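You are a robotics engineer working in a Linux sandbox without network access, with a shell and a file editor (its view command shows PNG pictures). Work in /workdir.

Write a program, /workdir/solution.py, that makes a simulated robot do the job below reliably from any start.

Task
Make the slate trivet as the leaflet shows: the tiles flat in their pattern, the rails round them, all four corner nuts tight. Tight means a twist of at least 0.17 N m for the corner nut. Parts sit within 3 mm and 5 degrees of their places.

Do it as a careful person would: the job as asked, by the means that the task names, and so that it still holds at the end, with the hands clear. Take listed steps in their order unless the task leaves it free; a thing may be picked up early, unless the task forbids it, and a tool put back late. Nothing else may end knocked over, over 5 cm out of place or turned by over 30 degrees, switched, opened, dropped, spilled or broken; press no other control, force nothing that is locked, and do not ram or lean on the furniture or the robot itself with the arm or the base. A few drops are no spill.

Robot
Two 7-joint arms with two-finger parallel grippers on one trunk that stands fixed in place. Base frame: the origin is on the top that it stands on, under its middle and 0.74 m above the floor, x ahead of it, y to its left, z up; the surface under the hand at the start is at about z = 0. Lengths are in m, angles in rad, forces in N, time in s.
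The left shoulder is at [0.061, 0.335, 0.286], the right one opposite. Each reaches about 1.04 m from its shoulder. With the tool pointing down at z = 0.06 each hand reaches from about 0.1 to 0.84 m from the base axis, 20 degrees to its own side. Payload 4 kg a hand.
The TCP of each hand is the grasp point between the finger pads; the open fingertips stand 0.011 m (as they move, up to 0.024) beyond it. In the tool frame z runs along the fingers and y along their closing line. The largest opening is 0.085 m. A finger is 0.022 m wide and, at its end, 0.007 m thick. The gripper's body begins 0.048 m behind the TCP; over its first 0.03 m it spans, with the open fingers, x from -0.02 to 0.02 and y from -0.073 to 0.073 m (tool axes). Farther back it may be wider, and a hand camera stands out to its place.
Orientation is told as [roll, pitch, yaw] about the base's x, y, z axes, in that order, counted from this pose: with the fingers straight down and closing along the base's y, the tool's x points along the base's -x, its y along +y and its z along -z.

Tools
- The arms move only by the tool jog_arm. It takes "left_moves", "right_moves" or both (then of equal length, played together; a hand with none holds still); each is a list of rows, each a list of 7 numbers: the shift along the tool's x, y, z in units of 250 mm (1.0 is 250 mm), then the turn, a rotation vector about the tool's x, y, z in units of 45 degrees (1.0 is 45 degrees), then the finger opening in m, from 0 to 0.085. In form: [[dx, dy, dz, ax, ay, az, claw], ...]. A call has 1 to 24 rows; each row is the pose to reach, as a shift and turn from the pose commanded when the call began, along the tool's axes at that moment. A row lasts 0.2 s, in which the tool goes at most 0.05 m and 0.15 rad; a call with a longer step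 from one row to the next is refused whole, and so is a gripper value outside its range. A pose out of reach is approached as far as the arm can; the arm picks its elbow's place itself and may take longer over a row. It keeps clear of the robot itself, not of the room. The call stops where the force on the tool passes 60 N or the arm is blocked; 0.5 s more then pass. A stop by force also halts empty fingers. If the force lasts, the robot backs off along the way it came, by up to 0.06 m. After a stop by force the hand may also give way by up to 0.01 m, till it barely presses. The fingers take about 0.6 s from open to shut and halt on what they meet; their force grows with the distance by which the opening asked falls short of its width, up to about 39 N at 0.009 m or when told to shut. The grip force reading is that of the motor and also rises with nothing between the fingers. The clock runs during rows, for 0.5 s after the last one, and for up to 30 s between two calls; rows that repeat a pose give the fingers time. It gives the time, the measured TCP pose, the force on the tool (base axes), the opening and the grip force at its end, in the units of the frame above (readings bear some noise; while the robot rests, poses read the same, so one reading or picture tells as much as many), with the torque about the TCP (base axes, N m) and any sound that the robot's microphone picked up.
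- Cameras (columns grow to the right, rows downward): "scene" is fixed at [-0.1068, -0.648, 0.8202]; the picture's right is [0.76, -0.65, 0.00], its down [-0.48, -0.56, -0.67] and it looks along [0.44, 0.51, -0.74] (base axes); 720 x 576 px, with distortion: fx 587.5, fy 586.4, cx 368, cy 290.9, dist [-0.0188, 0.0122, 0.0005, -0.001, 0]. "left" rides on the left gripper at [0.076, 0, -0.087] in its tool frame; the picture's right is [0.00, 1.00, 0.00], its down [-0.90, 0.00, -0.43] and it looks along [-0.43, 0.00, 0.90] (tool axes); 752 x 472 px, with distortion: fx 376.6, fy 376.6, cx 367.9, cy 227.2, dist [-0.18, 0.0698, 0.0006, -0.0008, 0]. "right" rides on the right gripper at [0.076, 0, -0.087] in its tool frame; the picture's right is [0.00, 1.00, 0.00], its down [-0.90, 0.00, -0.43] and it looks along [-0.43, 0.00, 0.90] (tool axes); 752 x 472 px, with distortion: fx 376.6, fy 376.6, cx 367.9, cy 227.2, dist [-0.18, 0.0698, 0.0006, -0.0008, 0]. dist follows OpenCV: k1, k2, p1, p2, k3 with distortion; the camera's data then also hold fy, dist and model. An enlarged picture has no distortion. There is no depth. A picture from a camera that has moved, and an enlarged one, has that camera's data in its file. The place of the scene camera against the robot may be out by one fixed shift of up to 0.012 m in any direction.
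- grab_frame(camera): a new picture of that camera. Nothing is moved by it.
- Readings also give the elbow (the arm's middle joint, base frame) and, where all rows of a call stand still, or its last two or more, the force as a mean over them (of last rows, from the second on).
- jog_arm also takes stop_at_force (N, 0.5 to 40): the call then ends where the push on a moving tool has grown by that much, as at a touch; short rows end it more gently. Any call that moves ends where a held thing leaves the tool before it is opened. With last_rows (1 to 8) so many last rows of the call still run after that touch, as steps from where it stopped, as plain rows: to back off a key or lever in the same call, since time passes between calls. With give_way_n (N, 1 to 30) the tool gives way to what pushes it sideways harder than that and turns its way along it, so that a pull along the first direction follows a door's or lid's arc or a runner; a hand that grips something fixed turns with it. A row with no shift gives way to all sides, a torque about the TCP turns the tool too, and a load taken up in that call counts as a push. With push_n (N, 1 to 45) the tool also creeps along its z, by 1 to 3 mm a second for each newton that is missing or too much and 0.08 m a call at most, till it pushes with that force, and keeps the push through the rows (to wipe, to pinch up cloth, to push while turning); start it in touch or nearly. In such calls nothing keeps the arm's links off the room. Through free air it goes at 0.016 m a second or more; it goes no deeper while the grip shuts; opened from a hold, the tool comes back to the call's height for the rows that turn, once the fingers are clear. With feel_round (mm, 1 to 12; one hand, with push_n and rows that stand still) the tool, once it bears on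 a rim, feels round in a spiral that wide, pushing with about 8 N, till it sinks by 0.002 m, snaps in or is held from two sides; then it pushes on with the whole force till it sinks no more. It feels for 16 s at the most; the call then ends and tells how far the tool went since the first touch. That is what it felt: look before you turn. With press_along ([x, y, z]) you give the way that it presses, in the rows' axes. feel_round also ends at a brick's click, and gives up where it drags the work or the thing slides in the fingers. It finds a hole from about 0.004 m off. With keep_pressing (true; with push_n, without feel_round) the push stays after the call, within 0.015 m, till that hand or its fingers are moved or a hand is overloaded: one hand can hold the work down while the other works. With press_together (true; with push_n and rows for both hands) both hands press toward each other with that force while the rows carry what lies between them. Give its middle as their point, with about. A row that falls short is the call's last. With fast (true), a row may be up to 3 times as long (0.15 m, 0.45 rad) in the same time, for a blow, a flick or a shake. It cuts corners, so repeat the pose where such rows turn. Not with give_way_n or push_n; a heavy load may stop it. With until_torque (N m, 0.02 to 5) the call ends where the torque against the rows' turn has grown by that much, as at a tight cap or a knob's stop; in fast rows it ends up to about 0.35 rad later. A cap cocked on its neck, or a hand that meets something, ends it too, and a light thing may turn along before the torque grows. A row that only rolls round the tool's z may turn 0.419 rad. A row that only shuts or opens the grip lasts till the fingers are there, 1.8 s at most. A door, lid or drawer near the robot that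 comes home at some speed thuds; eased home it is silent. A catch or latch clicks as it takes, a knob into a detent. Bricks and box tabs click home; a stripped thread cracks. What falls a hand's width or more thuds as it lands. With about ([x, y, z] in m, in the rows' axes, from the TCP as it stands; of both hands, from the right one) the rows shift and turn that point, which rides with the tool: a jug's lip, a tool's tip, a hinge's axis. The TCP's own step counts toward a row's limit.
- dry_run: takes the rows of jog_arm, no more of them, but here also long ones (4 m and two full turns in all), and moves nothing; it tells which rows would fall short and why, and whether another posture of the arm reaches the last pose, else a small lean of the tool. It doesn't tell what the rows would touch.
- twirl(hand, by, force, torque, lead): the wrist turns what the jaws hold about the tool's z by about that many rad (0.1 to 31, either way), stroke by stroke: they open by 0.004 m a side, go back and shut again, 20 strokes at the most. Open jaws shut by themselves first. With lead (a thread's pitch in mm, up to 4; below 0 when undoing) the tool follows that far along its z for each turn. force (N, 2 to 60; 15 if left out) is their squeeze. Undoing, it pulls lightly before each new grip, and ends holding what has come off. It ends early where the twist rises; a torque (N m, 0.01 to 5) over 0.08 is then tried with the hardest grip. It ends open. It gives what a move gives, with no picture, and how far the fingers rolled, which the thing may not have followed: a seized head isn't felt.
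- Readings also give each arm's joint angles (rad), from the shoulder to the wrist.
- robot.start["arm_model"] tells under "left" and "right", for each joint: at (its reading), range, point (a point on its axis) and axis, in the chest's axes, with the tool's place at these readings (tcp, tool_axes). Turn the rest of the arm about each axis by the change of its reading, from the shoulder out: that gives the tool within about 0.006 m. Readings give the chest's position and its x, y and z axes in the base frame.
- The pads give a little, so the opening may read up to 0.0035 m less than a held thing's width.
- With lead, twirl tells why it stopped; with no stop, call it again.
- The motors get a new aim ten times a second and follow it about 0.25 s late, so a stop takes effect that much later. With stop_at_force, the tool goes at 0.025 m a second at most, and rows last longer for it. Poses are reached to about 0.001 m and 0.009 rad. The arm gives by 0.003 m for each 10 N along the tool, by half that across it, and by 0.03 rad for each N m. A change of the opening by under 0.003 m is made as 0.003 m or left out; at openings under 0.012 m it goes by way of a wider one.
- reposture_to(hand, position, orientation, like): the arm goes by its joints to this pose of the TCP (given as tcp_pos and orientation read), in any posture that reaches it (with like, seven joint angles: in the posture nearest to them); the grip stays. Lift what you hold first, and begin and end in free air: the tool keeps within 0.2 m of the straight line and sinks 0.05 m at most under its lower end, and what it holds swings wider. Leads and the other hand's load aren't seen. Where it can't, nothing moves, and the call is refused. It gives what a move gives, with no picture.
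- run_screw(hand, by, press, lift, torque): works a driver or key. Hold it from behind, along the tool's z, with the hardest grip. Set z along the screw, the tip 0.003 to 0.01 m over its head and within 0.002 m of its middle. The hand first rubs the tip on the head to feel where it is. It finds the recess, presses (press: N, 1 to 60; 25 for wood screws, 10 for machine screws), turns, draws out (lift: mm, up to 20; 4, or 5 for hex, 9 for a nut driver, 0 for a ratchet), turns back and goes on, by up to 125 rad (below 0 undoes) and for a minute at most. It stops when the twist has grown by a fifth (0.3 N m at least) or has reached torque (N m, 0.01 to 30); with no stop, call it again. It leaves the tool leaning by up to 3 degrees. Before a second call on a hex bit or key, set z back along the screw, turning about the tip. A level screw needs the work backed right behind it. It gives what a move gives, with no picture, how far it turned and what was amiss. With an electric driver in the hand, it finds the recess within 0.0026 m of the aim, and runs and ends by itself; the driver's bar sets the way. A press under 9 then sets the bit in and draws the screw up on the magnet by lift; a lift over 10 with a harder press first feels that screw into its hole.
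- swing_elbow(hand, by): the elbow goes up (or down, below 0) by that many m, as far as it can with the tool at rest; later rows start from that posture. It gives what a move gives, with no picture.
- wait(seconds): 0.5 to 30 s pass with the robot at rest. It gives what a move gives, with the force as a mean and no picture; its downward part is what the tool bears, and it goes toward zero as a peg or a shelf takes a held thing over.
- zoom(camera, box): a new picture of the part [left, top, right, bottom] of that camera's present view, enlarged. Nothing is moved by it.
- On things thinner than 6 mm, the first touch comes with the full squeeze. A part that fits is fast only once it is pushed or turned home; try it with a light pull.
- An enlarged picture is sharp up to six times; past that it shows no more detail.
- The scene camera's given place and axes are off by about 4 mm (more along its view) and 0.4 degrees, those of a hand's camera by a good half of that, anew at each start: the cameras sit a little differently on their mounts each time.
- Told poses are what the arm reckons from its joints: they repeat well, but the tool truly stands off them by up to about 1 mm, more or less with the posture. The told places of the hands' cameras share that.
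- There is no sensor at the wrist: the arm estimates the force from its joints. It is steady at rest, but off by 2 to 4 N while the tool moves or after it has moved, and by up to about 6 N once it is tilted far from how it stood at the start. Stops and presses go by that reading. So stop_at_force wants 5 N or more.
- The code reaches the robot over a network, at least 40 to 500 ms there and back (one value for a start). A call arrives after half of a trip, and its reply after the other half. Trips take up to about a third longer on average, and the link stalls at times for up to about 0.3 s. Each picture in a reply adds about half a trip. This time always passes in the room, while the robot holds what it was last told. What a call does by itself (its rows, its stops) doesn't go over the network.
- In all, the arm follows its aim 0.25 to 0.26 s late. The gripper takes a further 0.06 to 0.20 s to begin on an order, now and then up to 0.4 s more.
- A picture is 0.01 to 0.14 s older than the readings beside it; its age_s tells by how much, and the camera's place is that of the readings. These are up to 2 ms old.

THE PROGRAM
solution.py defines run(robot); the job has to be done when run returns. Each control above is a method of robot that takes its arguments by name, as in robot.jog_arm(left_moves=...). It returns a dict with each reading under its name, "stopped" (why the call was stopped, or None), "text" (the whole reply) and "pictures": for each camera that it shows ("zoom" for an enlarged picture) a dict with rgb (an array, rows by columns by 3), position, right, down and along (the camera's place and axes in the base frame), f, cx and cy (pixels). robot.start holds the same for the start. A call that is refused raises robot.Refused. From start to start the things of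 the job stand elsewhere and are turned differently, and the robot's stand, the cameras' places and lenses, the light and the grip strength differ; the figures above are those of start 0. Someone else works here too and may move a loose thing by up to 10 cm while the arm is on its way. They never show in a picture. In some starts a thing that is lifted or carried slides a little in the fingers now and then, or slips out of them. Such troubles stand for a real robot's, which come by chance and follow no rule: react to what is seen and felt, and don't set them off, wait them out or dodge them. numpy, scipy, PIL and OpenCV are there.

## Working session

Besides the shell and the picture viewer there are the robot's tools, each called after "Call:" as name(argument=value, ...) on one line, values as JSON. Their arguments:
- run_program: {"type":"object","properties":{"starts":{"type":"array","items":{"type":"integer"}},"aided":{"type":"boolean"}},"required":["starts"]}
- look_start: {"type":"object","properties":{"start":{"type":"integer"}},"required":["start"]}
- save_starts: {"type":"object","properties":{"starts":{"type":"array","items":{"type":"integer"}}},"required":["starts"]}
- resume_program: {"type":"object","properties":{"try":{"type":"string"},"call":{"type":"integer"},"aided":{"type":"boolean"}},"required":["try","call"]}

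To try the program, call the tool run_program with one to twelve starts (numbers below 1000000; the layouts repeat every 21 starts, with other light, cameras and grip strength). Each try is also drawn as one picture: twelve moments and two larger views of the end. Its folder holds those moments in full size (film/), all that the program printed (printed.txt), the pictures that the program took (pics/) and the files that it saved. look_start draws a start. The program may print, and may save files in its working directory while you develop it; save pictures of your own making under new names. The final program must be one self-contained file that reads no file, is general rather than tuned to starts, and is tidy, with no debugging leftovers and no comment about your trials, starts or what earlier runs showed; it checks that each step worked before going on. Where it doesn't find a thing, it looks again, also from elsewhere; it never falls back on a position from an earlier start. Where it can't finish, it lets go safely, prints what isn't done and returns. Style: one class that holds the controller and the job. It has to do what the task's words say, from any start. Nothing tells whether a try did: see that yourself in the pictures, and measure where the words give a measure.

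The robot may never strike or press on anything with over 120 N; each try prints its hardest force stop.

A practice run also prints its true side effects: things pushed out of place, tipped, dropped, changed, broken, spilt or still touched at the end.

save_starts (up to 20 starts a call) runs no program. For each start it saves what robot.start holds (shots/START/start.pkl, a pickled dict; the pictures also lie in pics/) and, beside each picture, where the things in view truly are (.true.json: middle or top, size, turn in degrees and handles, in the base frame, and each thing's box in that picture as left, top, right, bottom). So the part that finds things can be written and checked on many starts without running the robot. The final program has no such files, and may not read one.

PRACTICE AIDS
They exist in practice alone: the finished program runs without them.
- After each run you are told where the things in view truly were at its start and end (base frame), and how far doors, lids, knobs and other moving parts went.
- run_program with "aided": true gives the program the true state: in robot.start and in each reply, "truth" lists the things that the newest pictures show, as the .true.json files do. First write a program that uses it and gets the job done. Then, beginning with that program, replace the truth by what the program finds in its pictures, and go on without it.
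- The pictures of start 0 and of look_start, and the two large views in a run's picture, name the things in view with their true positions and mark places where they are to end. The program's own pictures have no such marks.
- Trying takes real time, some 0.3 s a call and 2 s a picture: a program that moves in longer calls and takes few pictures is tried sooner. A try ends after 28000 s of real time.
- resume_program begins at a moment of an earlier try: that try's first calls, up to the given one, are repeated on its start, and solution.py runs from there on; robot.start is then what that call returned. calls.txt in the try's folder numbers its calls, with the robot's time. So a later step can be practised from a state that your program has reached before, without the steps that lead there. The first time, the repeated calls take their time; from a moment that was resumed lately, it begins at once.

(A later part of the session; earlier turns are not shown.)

```bash
cd /workdir && sed -n 400,760p src/e_job.py
```

```text
                    seen = self.shows(Item(**{**vars(arm.camera), "frame": tool @ arm.camera.frame}))
                    out.append(Item(arm=arm, tool=tool, cost=cost, seen=seen))
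        return out

    def shows(self, view):
        eye = view.frame[:3, 3]
        return (in_sight(view, project(view, CELLS), 25) & (unit(eye - CELLS)[:, 2] > 0.6)
                & ~hides(placed(LEAFLET, self.leaflet), CELLS, eye))

    def odds_round(self, frame, spread):
        """How likely a part is in each cell of the table, if it lies about this far from a place."""
        odds = np.exp(-(np.linalg.norm(CELLS[:, :2] - frame[:2, 3], axis=1) / spread) ** 4) + 0.003
        return odds * (outside(placed(WALL, self.wall), CELLS) > 0.01)

    def survey(self, names, odds, most_views, height=SURVEY_HEIGHT):
        """Look over the table till all parts of these kinds are known; the odds go down where it has been searched."""
        lookouts = self.lookouts(height)
        for _ in range(min(most_views, len(lookouts))):
            if all(len(self.known(name)) >= self.wanted(name) for name in names):
                return
            gains = [odds @ out.seen / (10 + out.cost + self.approach_cost(out.arm, out.tool)) for out in lookouts]
            best = lookouts.pop(int(np.argmax(gains * self.dice.uniform(0.9, 1, len(gains)))))
            odds[best.seen] *= 0.6
            self.travel(best.arm, best.tool, WIDE_OPEN)
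            view = self.look(best.arm)
            middle = view.frame[:2, 3] + 0.12 * view.frame[:2, 2]
            self.notice(view, middle, 1.7 * height)
            block_balls(view, self.stand)
            if len(names) == 1 and len(self.known(names[0])) < self.wanted(names[0]):
                self.find_stray(view, names[0], middle, height)
            odds[self.shows(view)] *= 0.4

    # ------------------------------------------------------------ getting to know the place

    def find_room(self):
        """Find the board, the leaflet and the wall."""
        pictures = self.robot.start["pictures"]
        views = [self.view_of(pictures[arm.hand], arm) for arm in self.arms] + [self.view_of(pictures["scene"])]
        for attempt in range(4):
            for view in views:
                block_balls(view, self.stand)
            self.board = find_board(views)
            self.leaflet = None if self.board is None else find_leaflet(views, self.board)
            if self.leaflet is not None:
                break
            if attempt == 3:
                raise RuntimeError("the board and its leaflet can't be found")
            for arm in self.arms:
                self.move(arm, raised(self.tool(arm), 0.02) @ pose(yaw=0.7 * np.sign(self.station(arm)[ROLL])))
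                views.append(self.look(arm))
        for view in views:
            block_out(view, placed(LEAFLET, self.leaflet).corners, 4)
        self.wall = find_wall(views, self.leaflet)
        if self.wall is None:
            self.wall = self.leaflet @ pose(y=STAND_DEPTH)
        self.furniture = furniture(self.leaflet, self.wall, self.shoulders)
        self.table_points += list(carry(self.board, BOARD.body.corners)[:, :2])

    def calibrate(self, arm):
        """Find how a hand's camera truly sits, from the lines on the board seen from several sides."""
        tools = np.array([[pose(*self.board[:2, 3], z, yaw) @ pose(x=0.15 * z) @ TOOL_DOWN for z in (0.1, 0.17)]
                          for yaw in np.arange(0, TURN, TURN / 24)])
        costs, rolls = self.effort(arm, tools, WIDE_OPEN).max(1), stations_of(arm, tools[:, 0])[:, ROLL]
        order = [k for k in np.argsort(-rolls * np.sign(self.station(arm)[ROLL])) if costs[k] < costs.min() + 3]
        if not order:
            raise RuntimeError(f"the {arm.hand} hand can't get over the board")
        seen = []
        for count, k in enumerate(np.linspace(0, len(order) - 1, 4).round().astype(int)):
            self.travel(arm, tools[order[k], 1 - count % 2], WIDE_OPEN)
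            view = self.look(arm)
            result = fit(view, BOARD, levelled(self.board, BOARD_HEIGHT), (0.005, 0.005, 0.003, 0.01, 0.01, 0.02))
            self.board_in_doubt = result.share < 0.5
            if self.board_in_doubt:
                raise RuntimeError("the board isn't where it was")
            result.good &= result.edges[:, 13] == LINE
            seen.append((view, result))
        spread, start = np.r_[np.repeat([0.003, 0.004], 3), 0.01, 0.01, 0.05], levelled(self.board, BOARD_HEIGHT)

        def misfit(change):
            for view, _ in seen:
                view.frame = camera_and_tool(arm, view.told)[0] @ screw(change[:6])
            board = start @ pose(change[6], change[7], 0, change[8])
            return np.concatenate([misses(view, result, board) for view, result in seen] + [change / spread])

        solution = least_squares(misfit, np.zeros(9), x_scale=spread, loss="soft_l1")
        if np.percentile(np.abs(misfit(solution.x)), 90) > 1.0:
            raise RuntimeError(f"the views of the {arm.hand} camera disagree")
        arm.mount, self.board = screw(solution.x[:6]), start @ pose(*solution.x[6:8], 0, solution.x[8])
        for view, _ in seen:
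            self.notice(view, self.board[:2, 3], 0.3)
        return [view for view, _ in seen]

    def overlook(self, height):
        """Take a hand to where its camera sees all of the board."""
        arm = next((arm for arm in self.arms if arm.load), None)
        tools = np.array([pose(*self.board[:2, 3], height, heading(self.board) + yaw) @ pose(x=0.02) @ TOOL_DOWN
                          for yaw in np.add.outer((-np.pi / 2, np.pi / 2), np.linspace(-3, 3, 7) * height).ravel()])
        arm, index = self.easiest([arm] if arm else self.arms, tools[None], WIDE_OPEN, 3)
        self.travel(arm, tools[index], None if arm.load else WIDE_OPEN)
        return arm

    def find_board_again(self):
        """Look for the board round where it was, from well above."""
        arm = self.overlook(0.24)
        view = self.look(arm)
        plan = chart(view, BOARD_HEIGHT, self.board[:2, 3], 0.32, 0.004)
        evidence = np.where(plan.seen, 1 - likeness("table", plan.tones), 0.5)
        guesses = [raised(guess, BOARD_HEIGHT) for guess in best_places(plan, evidence, BOARD, np.pi, 0.014, 0.25)[:3]]
        guesses = [nearest_turn("long rail", guess, self.board) for guess in guesses] + [levelled(self.board, BOARD_HEIGHT)]
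        self.locate_board(view, self.load_solids(arm), guesses)

    # ------------------------------------------------------------ planning

    def easiest(self, arms, tools, opening, whim=0.0):
        """The arm, and the index along the stack's second axis, for which all tool poses along its first are easiest."""
        costs = np.array([self.effort(arm, tools, opening).max(0) + self.approach_cost(arm, tools[0]) for arm in arms])
        if not np.isfinite(costs.min()):
            raise RuntimeError("no hand can get there")
        k, index = np.unravel_index((costs + whim * self.dice.random(costs.shape)).argmin(), costs.shape)
        return arms[k], index

    def handling(self, arm, name, frames, ways):
        """The effort of holding a part at each of these poses in each way and turn, and the tool's poses."""
        tools = np.array(frames)[:, None, None] @ ways
        return self.effort(arm, np.stack([tools, raised(tools, LOOK_HEIGHT)]), KINDS[name].width + 0.016).max(0), tools

    def finger_room(self, part, grip):
        """How far each finger can stand off a part on the way down to it; 0 if they don't fit."""
        others, tool, width = self.clutter(part) + [TABLE], part.frame @ grip, KINDS[part.name].width
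        return next((room for room in (0.008, 0.005, 0.003) if gaps(
            finger_solids(tool, width + 2 * room) + finger_solids(tool, width), others)[0] > 0.0018), 0)

    def landing(self, seat, grip):
        """Where, in board axes, to set a part down for a seat; None if there is no room.

        A tile lands where the fingers have room, and from where it can be slid to its seat.
        """
        if not seat.name.endswith("tile"):
            return seat.frame
        others = [placed(solid, inverse(self.board)) for solid in self.clutter()]
        tile = body(seat.name, raised(seat.frame, 0.002))
        solids, best = [tile] + finger_solids(seat.frame @ grip, KINDS[seat.name].width + 0.007), np.zeros(3)
        for reach, step in ((0.052, 0.002), (0.002, 0.0002)):
            shifts = best + level_grid(reach, step)
            shifts = shifts[outside(prism(BOARD.outline, -1, 1), seat.frame[:3, 3] + shifts) < -0.018]
            room = gaps(solids, others, shifts)
            shifts, room = shifts[room > -0.0008], room[room > -0.0008]
            free = free_ways(tile, others, shifts) if len(shifts) else []
            if not np.any(free):
                return None
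            choice = np.argmax(np.minimum(room, 0.0025) - 0.015 * np.linalg.norm(shifts, axis=1) - ~free)
            best = shifts[choice]
        return pose(*best) @ seat.frame if room[choice] > 0.0003 else None

    def spots(self, name, seats):
        """Free places on the table, each with the effort of taking a part from there to a seat."""
        points = self.dice.uniform((0.1, -0.7, 0), (0.8, 0.7, 0), (500, 3))
        points = points[Delaunay(self.table_points).find_simplex(points[:, :2]) >= 0]
        others, frames = self.clutter() + self.furniture[:2], []
        for yaw in self.dice.uniform(0, TURN, 8):
            free = points[gaps([body(name, pose(yaw=yaw))], others, points) > 0.03]
            frames += [pose(*point, yaw) for point in self.dice.permutation(free)[:10]]
        frames = [frame for frame in frames if self.clearance(load_balls(name, inverse(frame))) > 0.03]
        if not frames:
            raise RuntimeError("there is no free place on the table")
        ways, onward = ways_to_hold(name, KINDS[name].tilt), np.inf
        for arm in self.arms:
            taking = self.handling(arm, name, frames, ways)[0].min(2)
            giving = self.handling(arm, name, [self.board @ seat.frame for seat in seats], ways)[0].min((0, 2))
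            onward = np.minimum(onward, (taking + giving).min(1))
        return frames, onward

    def plan_pick(self, parts, seats, by_way_of_table=False):
        """The arm, part and grip with which a part gets most easily to a seat, or to a free place; None if none does."""
        name, options = parts[0].name, []
        ways = ways_to_hold(name, 0.8 if by_way_of_table else KINDS[name].tilt)
        ways = raised(ways, 0.003 * any(askew(part.frame) for part in parts))
        targets, onward = self.spots(name, seats) if by_way_of_table else ([self.board @ seat.frame for seat in seats], [0])
        for arm in self.arms:
            taking, starts = self.handling(arm, name, [part.frame for part in parts], ways)
            if np.isfinite(taking).any():
                giving, ends = self.handling(arm, name, targets, ways)
                between = way_length(stations_of(arm, starts)[:, None, :, :, None], stations_of(arm, ends)[:, :, None])
                costs = ((taking + self.approach_cost(arm, starts))[:, None, :, :, None] + between
                         + (giving + np.reshape(onward, (-1, 1, 1)))[:, :, None])
                options += [(costs[index], arm, index) for index in zip(*np.nonzero(np.isfinite(costs)))]
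        rooms, landings, plans = {}, {}, []
        for cost, arm, (part, target, way, first, second) in sorted(options, key=lambda option: option[0]):
            if plans and cost > min(plan.cost for plan in plans):
                break
            if (part, way, first) not in rooms:
                rooms[part, way, first] = self.finger_room(parts[part], ways[way, first])
            if rooms[part, way, first] and (target, way, second) not in landings:
                landings[target, way, second] = by_way_of_table or self.landing(seats[target], ways[way, second]) is not None
            if rooms[part, way, first] and landings[target, way, second]:
                plans.append(Item(cost=cost + 800 * (0.008 - rooms[part, way, first]), arm=arm, part=parts[part],
                                  grip=ways[way, first], relay=by_way_of_table))
        return min(plans, key=lambda plan: plan.cost, default=None)

    def better_place(self, part, seats):
        """The shift that makes a part easier to take: away from what crowds it, and into easy reach."""
        shifts, others, name = level_grid(0.12, 0.008), self.clutter(part) + self.furniture[:2], part.name
        shifts = shifts[free_ways(body(name, raised(part.frame, 0.002)), others, shifts) & (np.abs(shifts).max(1) > 0.01)]
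        places = part.frame[:3, 3] + shifts
        if self.on_board(part):
            usable = outside(prism(BOARD.outline, -1, 1), carry(inverse(self.board), places)) < -0.018
        else:
            usable = Delaunay([*self.table_points, *circle(*part.frame[:2, 3], 0.03, 6)]).find_simplex(places[:, :2]) >= 0
        if not usable.any():
            raise RuntimeError(f"the {name} is hemmed in")
        chosen = self.dice.permutation(np.flatnonzero(usable))[:80]
        shifts, places, ways = shifts[chosen], places[chosen], ways_to_hold(name, 0.5)
        crowding = np.mean([(0.008 - gaps(finger_solids(part.frame @ grip, KINDS[name].width), others, shifts)).clip(0)
                            for grip in ways_to_hold(name, 0).reshape(-1, 4, 4)], 0)
        awkward = np.min([self.handling(arm, name, [pose(*shift) @ part.frame for shift in shifts], ways)[0]
                          for arm in self.arms], (0, 2, 3))
        spots, onward = self.spots(name, seats)
        remote = cdist(places, np.array(spots)[onward <= onward.min() + 5, :3, 3]).min(1)
        cost = 10 * crowding + np.where(awkward < 25, 0.004 * awkward, 0.1 + remote) + 0.1 * np.linalg.norm(shifts, axis=1)
        for shift in shifts[np.argsort(cost)[:20]]:
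            with suppress(RuntimeError):
                self.plan_touch(part, shift)
                return shift
        raise RuntimeError(f"the {name} can be neither taken nor slid")

    def plan_touch(self, part, shift, touches=None):
        """The arm, its pose for dragging a part by the top, and its pose for looking at the part, both in part axes."""
        sort, yaws = KINDS[part.name], heading(self.tool(self.active)) + np.arange(0, TURN, TURN / 24)
        points = np.array([[pose(*carry(part.frame, (x, y, sort.shape.top)), yaw)]
                           for x, y in touches or sort.touches for yaw in yaws])
        for cramped in (False, True):
            tilts = (0, 0.12, -0.12, 0.3, -0.3, 0.5, -0.5, 0.7, -0.7, 0.85, 1.0, 1.15) if cramped else (0, 0.3, -0.4, 0.6)
            tips = np.array([pose(0.006 * np.sign(tilt) * cramped) @ tilted(tilt)
                             @ pose(FINGER_HALF * np.sign(tilt), 0, -tip_length(DRAG_OPENING)) for tilt in tilts])
            tools = (points @ tips).reshape(-1, 4, 4)
            lookouts = tools @ pose(z=-0.07) if cramped else (points @ pose(0.035, 0, 0.04) @ tips).reshape(-1, 4, 4)
            options = np.array([tools, lookouts, pose(*shift / 2) @ tools, pose(*shift) @ tools, pose(*shift) @ lookouts])
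            with suppress(RuntimeError):
                arm, index = self.easiest(self.arms, options, DRAG_OPENING)
                return arm, *(inverse(part.frame) @ options[:2, index])
        raise RuntimeError(f"no hand can touch the {part.name}")

    # ------------------------------------------------------------ handling parts

    def find_near(self, arm, part, guesses=()):
        """Look at a loose part from close by, and at what lies round it; tells whether it is where it was."""
        view, before = self.look(arm), part.frame
        if self.on_board(part):
            self.locate_board(view, [body(part.name, part.frame)])
        else:
            self.notice(view, before[:2, 3], 0.12)
        if not any(part is other for other in self.loose):
            return False
        if not self.spot(view, part, guesses):
            self.forget(part)
            self.lost = part
            raise RuntimeError(f"the {part.name} isn't where it was")
        return np.abs(shortfall(part.frame, before) / np.repeat([0.012, 0.15], 3)).max() < 1

    def pick(self, plan):
        arm, part, width = plan.arm, plan.part, KINDS[plan.part.name].width
        part.reaches += 1
        self.travel(arm, part.frame @ raised(plan.grip, LOOK_HEIGHT), width + 0.03)
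        room = self.find_near(arm, part) and self.finger_room(part, plan.grip)
        if not room:
            return
        goal, arm.claw = part.frame @ plan.grip, min(WIDE_OPEN, width + 2 * room)
        self.settle(arm, part.frame @ raised(plan.grip, 0.022), room / 4, [(0, width / 2, 0), (0, -width / 2, 0)])
        if self.lower(arm, goal[2, 3], line=part.frame[:3, 2]) and self.tool(arm)[2, 3] > goal[2, 3] + 0.003:
            raise RuntimeError(f"the fingers met something on the way down to the {part.name}")
        grip = inverse(part.frame) @ self.tool(arm)
        self.set_claw(arm, 0)
        if not -0.004 < self.read(arm, "opening") - width < 0.0025:
            if self.read(arm, "opening") < width / 3:
                self.dismiss(part)
            self.set_claw(arm, width + 2 * room)
            raise RuntimeError(f"the fingers did not close on the {part.name} as they should")
        grip = plan.grip @ pose(*(inverse(plan.grip) @ grip)[:3, 3] * (1, 0, 1))
        arm.load = Item(name=part.name, grip=grip, relay=plan.relay, tries=0)
        self.table_points.append(part.frame[:2, 3])
        self.forget(part)

    def load_solids(self, arm):
        return [body(arm.load.name, self.tool(arm) @ inverse(arm.load.grip))] if arm.load else []

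    def check_load(self, arm, view):
        """Measure how a held part sits in the fingers: it may have slid."""
        load, tool = arm.load, self.tool(arm)
        model, spin = joined([(KINDS[load.name].shape, inverse(load.grip))]), float(KINDS[load.name].period > 0)
        snug = (0.0015, 0.0006, 0.001, 0.002, 0.006, 0.005 * spin)
        results = [fit(view, model, tool, snug)]
        # A rail matches along its sides wherever it has slid to.
        if results[0].share < 0.88 or load.name.endswith("rail"):
            for reach, slid in [(0.006, 0), (0.012, 0)] + [(0.003, 0.006 * k) for k in range(-4, 5)]:
                rough = fit(view, model, tool @ pose(x=slid), (reach, 0.0007, 0.7 * reach, 0.004, 15 * reach, 0.01 * spin))
                results.append(fit(view, model, rough.frame, snug))
        best = max(results, key=lambda result: (result.support - 0.35) * result.seen
                   - 100 * np.linalg.norm((result.frame - tool)[:3, 3]))
        if best.share < 0.6:
            raise RuntimeError(f"it can't be seen how the {load.name} sits in the fingers")
        load.grip = load.grip @ inverse(best.frame) @ tool

    def release(self, arm, frame, guesses=()):
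        """Let go of a part, lift the hand and look where the part has come to lie."""
        part = loose_part(arm.load.name, frame)
        arm.load, self.inspected = None, False
        self.loose.append(part)
        self.set_claw(arm, self.read(arm, "opening") + 0.007)
        self.lift(arm, LOOK_HEIGHT)
        self.find_near(arm, part, guesses)

    def deliver(self, arm, due):
        """Take a held part to a seat if it is due and that can be done, or else to a free place on the table."""
        load, sort, seats = arm.load, KINDS[arm.load.name], self.free_seats(arm.load.name)
        load.tries += 1
        ways = np.array([[pose(yaw=turn) @ load.grip for turn in np.arange(0, TURN - 0.01, sort.period or TURN / 10)]])
        if due and not load.relay and load.tries <= 4:
            costs, tools = self.handling(arm, load.name, [self.board @ seat.frame for seat in seats], ways)
            costs = (costs + self.approach_cost(arm, tools))[:, 0]
            for index in np.argsort(costs, axis=None)[:np.isfinite(costs).sum()]:
                seat, turn = np.unravel_index(index, costs.shape)
                target = self.landing(seats[seat], ways[0, turn])
                if target is not None:
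                    load.grip = ways[0, turn]
                    return self.lay(arm, seats[seat], target)
        frames, onward = self.spots(load.name, seats)
        costs, tools = self.handling(arm, load.name, frames, ways)
        costs = (costs + self.approach_cost(arm, tools))[:, 0] + np.minimum(onward, 100)[:, None]
        if not np.isfinite(costs.min()):
            raise RuntimeError(f"there is no place to put the {load.name} down")
        spot, turn = np.unravel_index(costs.argmin(), costs.shape)
        load.grip = ways[0, turn]
        return self.put_down(arm, frames[spot])

    def put_down(self, arm, frame):
        goal = frame @ arm.load.grip
        self.travel(arm, raised(goal, LOOK_HEIGHT))
        self.notice(self.look(arm), frame[:2, 3], 0.15)
        if gaps([body(arm.load.name, frame)], self.clutter())[0] < 0.02:
            raise RuntimeError("the place on the table isn't free")
        self.move(arm, raised(goal, 0.03))
        if not self.lower(arm, goal[2, 3] - 0.009, 7):
            raise RuntimeError("the table isn't felt where it should be")
        self.release(arm, frame)

    def lay(self, arm, seat, target):
        """Set a held part down on the board."""
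        load, sort, tile = arm.load, KINDS[seat.name], seat.name.endswith("tile")
        if seat.name == "short rail" and seat.failures > 1:
            seat.failures = 0
            for other in self.laid_at_end(seat, "black tile", "grey tile"):
                self.reopen(other)
            raise RuntimeError("the end tiles may be in the short rail's way")
        self.travel(arm, raised(self.board @ target, TRAVEL_HEIGHT + 0.002 - BOARD_HEIGHT - target[2, 3]) @ load.grip)
        view = self.look(arm)
        self.check_load(arm, view)
        self.locate_board(view, self.load_solids(arm))
        target = self.landing(seat, load.grip)
        if target is None:
            raise RuntimeError(f"there is no room to set the {seat.name} down")
        dither = self.dice.normal(size=3) * (0.0005, 0.0005, 0.003) * (load.tries > 1)
```

```bash
cd /workdir && sed -n 760,1103p src/e_job.py
```

```text
        dither = self.dice.normal(size=3) * (0.0005, 0.0005, 0.003) * (load.tries > 1)
        goal = self.board @ target @ pose(dither[0], dither[1], 0, dither[2]) @ load.grip
        clear = (RAIL_HEIGHT if tile else STUD_HEIGHT) + 0.005 - target[2, 3]
        points = load_balls(seat.name, load.grip)[:, :3]
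        self.settle(arm, raised(goal, clear), 0.0005 if sort.period else 0.00035, points if sort.period else [points.mean(0)])
        self.lower(arm, goal[2, 3] + sort.release - 0.002 * (seat.name == "nut"), 8 if sort.period else 6)
        if seat.name == "nut" and 0.003 < self.tool(arm)[2, 3] - goal[2, 3] - sort.release < 0.011:
            self.jog(arm, [[0, 0, 0, 0, 0, 0, arm.claw]] * 2, push_n=8, feel_round=2)
        short = self.tool(arm)[2, 3] - goal[2, 3] - sort.release
        if short > 0.003:
            self.move(arm, raised(goal, clear))
            seat.failures, self.inspected = seat.failures + 1, False
            raise RuntimeError(f"the {seat.name} stopped {1000 * short:.0f} mm above its place")
        self.release(arm, self.board @ target, [] if tile else [raised(self.board @ target, sort.release)])

    def laid_at_end(self, seat, *names):
        """The laid parts of these kinds at the same end of the board as a seat."""
        return [other for other in self.laid_parts() if other.name in names and other.frame[0, 3] * seat.frame[0, 3] > 0]

    def reopen(self, seat):
        """Count a laid part as loose again."""
        self.loose.append(loose_part(seat.name, self.board @ seat.laid))
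        seat.laid, seat.done = None, False
        return self.loose[-1]

    def look_closely(self, part):
        arm, _, lookout = self.plan_touch(part, np.zeros(3))
        self.travel(arm, part.frame @ lookout, DRAG_OPENING)
        return self.find_near(arm, part)

    def shove(self, arm, path, goal):
        """Go along a level path against a light load, and make up for what the arm yields."""
        self.inspected = False
        self.play(arm, path)
        for _ in range(2):
            missing = shortfall(self.tool(arm), goal)[:2]
            if np.hypot(*missing) > 0.0006:
                self.move(arm, pose(*missing) @ arm.aim)

    def feel_top(self, arm, touch, force):
        """Come down on a part with the fingertips: how much higher its top is than that pose expects."""
        self.travel(arm, raised(touch, 0.01), DRAG_OPENING)
        return self.tool(arm)[2, 3] - touch[2, 3] if self.lower(arm, touch[2, 3] - 0.008 - force / 3000, force) else -np.inf

    def press_home(self, part, seat):
        """Press on the middle of a rail, and feel whether it has gone all the way down its studs."""
        home = self.board @ levelled(inverse(self.board) @ part.frame, seat.frame[2, 3])
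        arm, touch, lookout = self.plan_touch(loose_part(part.name, home), np.zeros(3), [(0, 0)])
        height = self.feel_top(arm, home @ touch, 12)
        if height > 0.001:
            height = self.feel_top(arm, home @ touch, 28)
        part.frame, part.pressed = raised(home, height if height > 0.0015 else 0), True
        seat.failures += height > 0.0015
        self.play(arm, [raised(arm.aim, 0.02)] + self.line(raised(arm.aim, 0.02), part.frame @ lookout))
        self.find_near(arm, part)

    def drag(self, part, shift):
        """Slide a part by pressing the fingertips on its top."""
        arm, touch, lookout = self.plan_touch(part, shift)
        part.slides += 1
        height = self.feel_top(arm, part.frame @ touch, 6)
        if abs(height) > 0.004:
            self.lift(arm, 0.04)
            if height < 0:
                self.dismiss(part)
            self.find_near(arm, part)
            raise RuntimeError(f"the top of the {part.name} isn't felt where it should be")
        start = raised(arm.aim, -PRESS_DEPTH)
        self.shove(arm, [start] + self.line(start, pose(*shift) @ start, 0.008), pose(*shift) @ self.tool(arm))
        before, part.frame = part.frame, pose(*shift) @ part.frame
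        above = raised(arm.aim, 0.025)
        self.play(arm, [above] + self.line(above, part.frame @ lookout))
        self.find_near(arm, part, [pose(*share * shift) @ before for share in (0.75, 0.5, 0.25, 0)])

    def push_home(self, part, seat):
        """Push an end tile in by its outer side, with both fingers, so that it comes to lie square."""
        outward = self.board @ pose(yaw=np.pi * (seat.frame[0, 3] < 0))
        corners = carry(inverse(outward) @ part.frame, END.body.corners)
        x, y = np.abs(seat.frame[0, 3]), seat.frame[1, 3] * np.sign(seat.frame[0, 3])
        first = pose(corners[:, 0].max() + FINGER_HALF + 0.004, corners[:, 1].mean(), 0.004)
        last = pose(x + END_HALF_X + FINGER_HALF - 0.0003 * min(part.slides + 1, 4), y + 0.0007 * (y > 0), 0.004)
        tips = TOOL_DOWN @ pose(z=-tip_length(PUSH_OPENING))
        options = np.array([[outward @ place @ tips for place in (first @ turn, last @ turn, pose(x, y, 0.06) @ turn @ pose(0.035))]
                            for turn in (pose(), pose(yaw=np.pi))]).swapaxes(0, 1)
        arm, index = self.easiest(self.arms, options, PUSH_OPENING)
        start, goal, lookout = options[:, index]
        part.slides += 1
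        self.travel(arm, raised(start, RAIL_HEIGHT + 0.002), PUSH_OPENING)
        if self.lower(arm, start[2, 3]) and self.tool(arm)[2, 3] > start[2, 3] + 0.003:
            raise RuntimeError(f"the fingers met something on the way down beside the {part.name}")
        self.shove(arm, self.line(arm.aim, goal, 0.005), goal)
        before, part.frame = part.frame, nearest_turn(part.name, self.board @ seat.frame, part.frame)
        clear = pose(*0.004 * outward[:2, 0]) @ arm.aim
        self.play(arm, [clear, raised(clear, 0.03)] + self.line(raised(clear, 0.03), lookout))
        self.find_near(arm, part, [before])

    def misplacement(self, part, seat):
        """The shifts and turns, in board axes, that a part lacks to its seat."""
        return shortfall(nearest_turn(part.name, inverse(self.board) @ part.frame, seat.frame), seat.frame)

    def needs_squaring(self, part, seat):
        """Whether an end tile has to be pushed home, which can be done till the short rail is laid."""
        if KINDS[part.name] is not END_KIND or self.laid_at_end(seat, "short rail") or part.slides > 4:
            return False
        jut = np.abs(carry(inverse(self.board) @ part.frame, END.body.corners)[:, 0]).max() - FIELD_X
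        return not part.slides or jut > 0.00015 * part.slides - 0.0006 or abs(self.misplacement(part, seat)[5]) > 0.04

    def accept(self, part, seat, within):
        """Count a part as laid if it is this near to its seat; tells whether it is."""
        missing, local = self.misplacement(part, seat), nearest_turn(part.name, inverse(self.board) @ part.frame, seat.frame)
        if np.hypot(*missing[:2]) > within or abs(missing[5]) > 0.06 or self.needs_squaring(part, seat):
            return False
        seat.laid, seat.done = levelled(local, seat.frame[2, 3]), part.name != "nut"
        self.forget(part)
        return True

    def bring_to_seat(self, part, seat):
        """Count a part as laid, or slide or press it toward its seat; tells whether any of that could be done."""
        missing, tile = self.misplacement(part, seat), part.name.endswith("tile")
        distance, height = np.hypot(*missing[:2]), -missing[2]
        if part.name.endswith("rail") and not part.pressed and distance < 0.004 and height < 0.01:
            self.press_home(part, seat)
            return True
        if (not -0.0015 < height < 0.0015 + THREAD_LENGTH * (part.name == "nut") or askew(part.frame)
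                or abs(missing[5]) > (0.1 if KINDS[part.name] is END_KIND else 0.06)):
            return False
        if self.accept(part, seat, min(0.0009 + 0.0003 * part.slides, 0.0019) if tile else 0.0025):
            self.say(f"{part.name} laid, {1000 * distance:.1f} mm and {np.degrees(abs(missing[5])):.1f} degrees off")
            return True
        shift = (self.board[:3, :3] @ missing[:3]) * (1, 1, 0)
        course = body(part.name, raised(self.board @ seat.frame, 0.002))
        if not tile or part.slides > 7 or distance > 0.07:
            return False
        if distance > 0.004 and not free_ways(course, self.clutter(part), -0.85 * shift[None])[0]:
            return False
        if self.needs_squaring(part, seat) and abs(missing[1]) < 0.002 + 0.3 * abs(missing[0]):
            self.push_home(part, seat)
        else:
            self.drag(part, shift)
        return True

    def inspect(self):
        """Look at the whole assembly from above; tiles that don't seem to be on their seats have to be seen to again."""
        view = self.look(self.overlook(0.14))
        self.locate_board(view)
        for seat in self.laid_parts():
            if seat.name.endswith("tile") and seat.rounds < 3:
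                part = self.reopen(seat)
                part.slides = 3
                if not (self.spot(view, part) and self.accept(part, seat, 0.0022)):
                    self.say(f"the {seat.name} needs a closer look")
                    seat.rounds, part.distance = seat.rounds + 1, np.inf
        self.inspected = True

    def stroke_range(self, seat):
        """The arm, and the rolls between which it can turn a nut without coming near anything."""
        options, middle = [], (self.board @ seat.frame)[:3, 3] + (0, 0, NUT_COLLAR + tip_length(KINDS["nut"].width))
        for arm in self.arms:
            stations = np.tile(stations_of(arm, pose(*middle) @ TOOL_DOWN), (27, 1))
            stations[:, ROLL] = np.linspace(-2.6, 2.6, 27)
            tools = tools_at(arm, stations)
            costs = self.effort(arm, np.stack([tools, raised(tools, 0.04)]), 0.036).max(0)
            for low, high in itertools.combinations(range(27), 2):
                if 4 <= high - low <= 20:
                    cost = costs[low:high + 1].max() + 150 / (high - low) + 5 * (arm is not self.active)
                    options.append((cost, arm, stations[high], 0.2 * (high - low)))
        cost, arm, station, span = min(options, key=lambda option: option[0])
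        if not np.isfinite(cost):
            raise RuntimeError("no hand can turn this nut")
        return arm, station, span

    def nut_height(self, arm, seat):
        """Look at a nut on its stud: where the stud is, and how far the nut stands above the rail."""
        view = self.look(arm)
        self.locate_board(view, [body("nut", raised(self.board @ seat.frame, rise)) for rise in (0, THREAD_LENGTH)])
        results = [fit(view, NUT, raised(self.board @ seat.frame, rise), (0.0003, 0.0003, 0.002, 0, 0, 0)) for rise in (0, 0.003, 0.006)]
        best = max(results, key=lambda result: result.share)
        if best.share < 0.5:
            seat.laid, self.lost = None, Item(name="nut", frame=self.board @ seat.frame)
            raise RuntimeError("the nut isn't on its stud")
        return best.frame[:3, 3], (inverse(self.board @ seat.frame) @ best.frame)[2, 3]

    def stroke(self, arm, start, span):
        """The turns along a stroke from a station, and the balls that the arm then covers: its elbow swings along."""
        turns = np.linspace(0, span, 21)
        path = [tools_at(arm, start) @ pose(yaw=turn) for turn in turns]
        return turns, arm_balls(arm, follow(arm, self.read(arm, "joint angles"), path), self.cover(arm))

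    def twirl(self, arm, start, span, torque):
        """Turn a nut by one stroke from a station; tells how far that could go and whether the twist rose to this torque."""
        self.play(arm, tools_at(arm, np.vstack([leg(arm, self.station(arm), start), start])))
        turns, balls = self.stroke(arm, start, span)
        by = turns[np.logical_and.accumulate(self.clearance(balls, self.balls(self.other(arm))) > -0.004)].max(initial=0)
        if by < 0.6:
            arm.mishaps.append(start)
            raise RuntimeError(f"the {arm.hand} arm has no room to turn the nut")
        stopped = self.call("twirl", hand=arm.hand, by=float(by), torque=torque, force=40, lead=1000 * THREAD_PITCH)["stopped"]
        self.reckon(arm)
        if self.read(arm, "opening") < KINDS["nut"].width:
            raise RuntimeError("the fingers lost the nut")
        return by, "torque asked" in str(stopped)

    def tighten(self, seat):
        """Run a nut down its stud, then tighten it by torque."""
        arm, start, span = self.stroke_range(seat)
        tool = tools_at(arm, start)
        self.travel(arm, raised(tool, 0.04), KINDS["nut"].width + 0.011)
        self.make_way(self.other(arm), self.stroke(arm, start, span)[1].reshape(-1, 4))
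        tool[:2, 3] = self.nut_height(arm, seat)[0][:2]
        self.settle(arm, raised(tool, 0.02), 0.0005, [(0, 0, 0.02)])
        if self.lower(arm, tool[2, 3]) and self.tool(arm)[2, 3] > tool[2, 3] + 0.003:
            raise RuntimeError("the fingers met something on the way down to the nut")
        start, left, felt = stations_of(arm, tool), 1.5 * THREAD_LENGTH / THREAD_PITCH * TURN, False
        while left > 0 and not felt:
            by, snug = self.twirl(arm, start, span, SNUG_TORQUE)
            left -= by
            # A weak grip slips before the firm torque is reached; the snug one then confirms that the nut stands.
            felt = snug and any(self.twirl(arm, start, 0.8, torque)[1] for torque in (FIRM_TORQUE, SNUG_TORQUE))
        self.lift(arm, 0.04)
        height = self.nut_height(arm, seat)[1]
        seat.rounds += 1
        seat.done = (felt or seat.rounds > 1) and height < THREAD_LENGTH / 2
        if not seat.done:
            raise RuntimeError(f"the nut isn't tight yet ({1000 * height:.1f} mm above the rail)")
        self.say("nut tight" if felt else "nut as tight as the hardest grip gets it")

    # ------------------------------------------------------------ the job

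    def advance(self):
        """Do the next thing that the leaflet asks for."""
        seats = next(filter(None, ([seat for seat in step if not seat.done] for step in self.steps)), [])
        name = seats[0].name if seats else None
        if self.board_in_doubt:
            return self.find_board_again()
        for arm in self.arms:
            if arm.load:
                return self.deliver(arm, arm.load.name == name)
        if self.lost:
            lost, self.lost = self.lost, None
            return self.survey([lost.name], self.odds_round(lost.frame, 0.15), 4, 0.2)
        for seat in seats:
            if seat.laid is not None:
                return self.tighten(seat)
        parts = list(filter(self.on_board, self.known(name)))
        if (name in ("short rail", None) or any(seat.failures > 1 for seat in seats)) and not parts and not self.inspected:
            return self.inspect()
        for part in parts:
            if part.distance == np.inf:
                return self.look_closely(part)
        for part, seat in sorted(itertools.product(parts, seats), key=lambda pair: np.hypot(*self.misplacement(*pair)[:2])):
            if self.bring_to_seat(part, seat):
                return None
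        if not self.known(name):
            self.odds **= 0.7
            self.survey([name], self.odds, 10)
            if not self.known(name):
                raise RuntimeError(f"no {name} can be found")
        parts = parts or self.known(name)
        plan = self.plan_pick(parts, seats) or self.plan_pick(parts, seats, True)
        if plan and plan.part.reaches < 4 and plan.cost < 45 + 10 * plan.part.slides:
            return self.pick(plan)
        part = plan.part if plan else parts[self.dice.integers(len(parts))]
        part.reaches = 0
        return self.look_closely(part) and self.drag(part, self.better_place(part, seats))

    def progress(self):
        """How many parts are done, and one more once all of them have been inspected."""
        done = [seat.done for seat in self.seats]
        return sum(done) + (all(done) and self.inspected)

    def take_stock(self):
        """After a mishap: lift the hands clear, and open those that hold nothing."""
        self.call("wait", seconds=0.5)
        for arm in self.arms:
            if not arm.load and self.read(arm, "grip_force") > 5:
                self.set_claw(arm, self.read(arm, "opening") + 0.008)
            rise = TRAVEL_HEIGHT - lowest(self.balls(arm))
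            if rise > 0.005:
                self.lift(arm, rise)
            self.straighten(arm, 0.55 if arm.load else 0.35)

    def persist(self, action, finished=lambda: True, most_mishaps=12):
        """Repeat an action till it has got somewhere, taking stock after each mishap."""
        mishaps, shaken = 0, False
        for _ in range(60):
            try:
                if shaken:
                    shaken = False
                    self.take_stock()
                action()
                if finished():
                    return
            except (RuntimeError, self.robot.Refused) as mishap:
                self.say(mishap)
                mishaps, shaken = mishaps + 1, True
                if mishaps > most_mishaps:
                    break
        raise RuntimeError("too much has gone wrong with this step")

    def prepare(self):
        """Calibrate the cameras, make sure of the leaflet's place and find the parts."""
        views = {}

        def next_camera():
            if self.board_in_doubt:
                self.find_board_again()
            arm = next(arm for arm in self.arms if arm.hand not in views)
            views[arm.hand] = self.calibrate(arm)

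        self.persist(next_camera, lambda: len(views) == len(self.arms))
        leaflet, support = fit_together(sum(views.values(), []), PAGE, self.leaflet, (0.005, 0.002, 0.004, 0.008, 0.02, 0.01),
                                        PAGE_MOUNTING)
        self.leaflet = leaflet if support > 40 else self.leaflet
        self.furniture = furniture(self.leaflet, self.wall, self.shoulders)
        self.odds = self.odds_round(self.board, 0.55)
        self.persist(lambda: self.survey(list(KINDS), self.odds, 8))

    def finish(self):
        """Leave the hands empty and clear of the work."""
        self.take_stock()
        for arm in self.arms:
            if arm.load:
                self.deliver(arm, False)
            if lowest(self.balls(arm)) < 0.12:
                self.lift(arm, 0.07)

    def work(self):
        try:
            self.find_room()
            self.prepare()
            while (reached := self.progress()) <= len(self.seats):
                self.persist(self.advance, lambda: self.progress() > reached)
        except (RuntimeError, self.robot.Refused) as reason:
            self.say(f"giving up: {reason}")
        try:
            self.finish()
        except (RuntimeError, self.robot.Refused) as reason:
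            self.say(f"the hands could not be cleared: {reason}")
        undone = [seat.name for seat in self.seats if not seat.done]
        self.say(f"not done: {', '.join(undone)}" if undone else "the trivet is finished")


def run(robot):
    TrivetMaker(robot).work()
```

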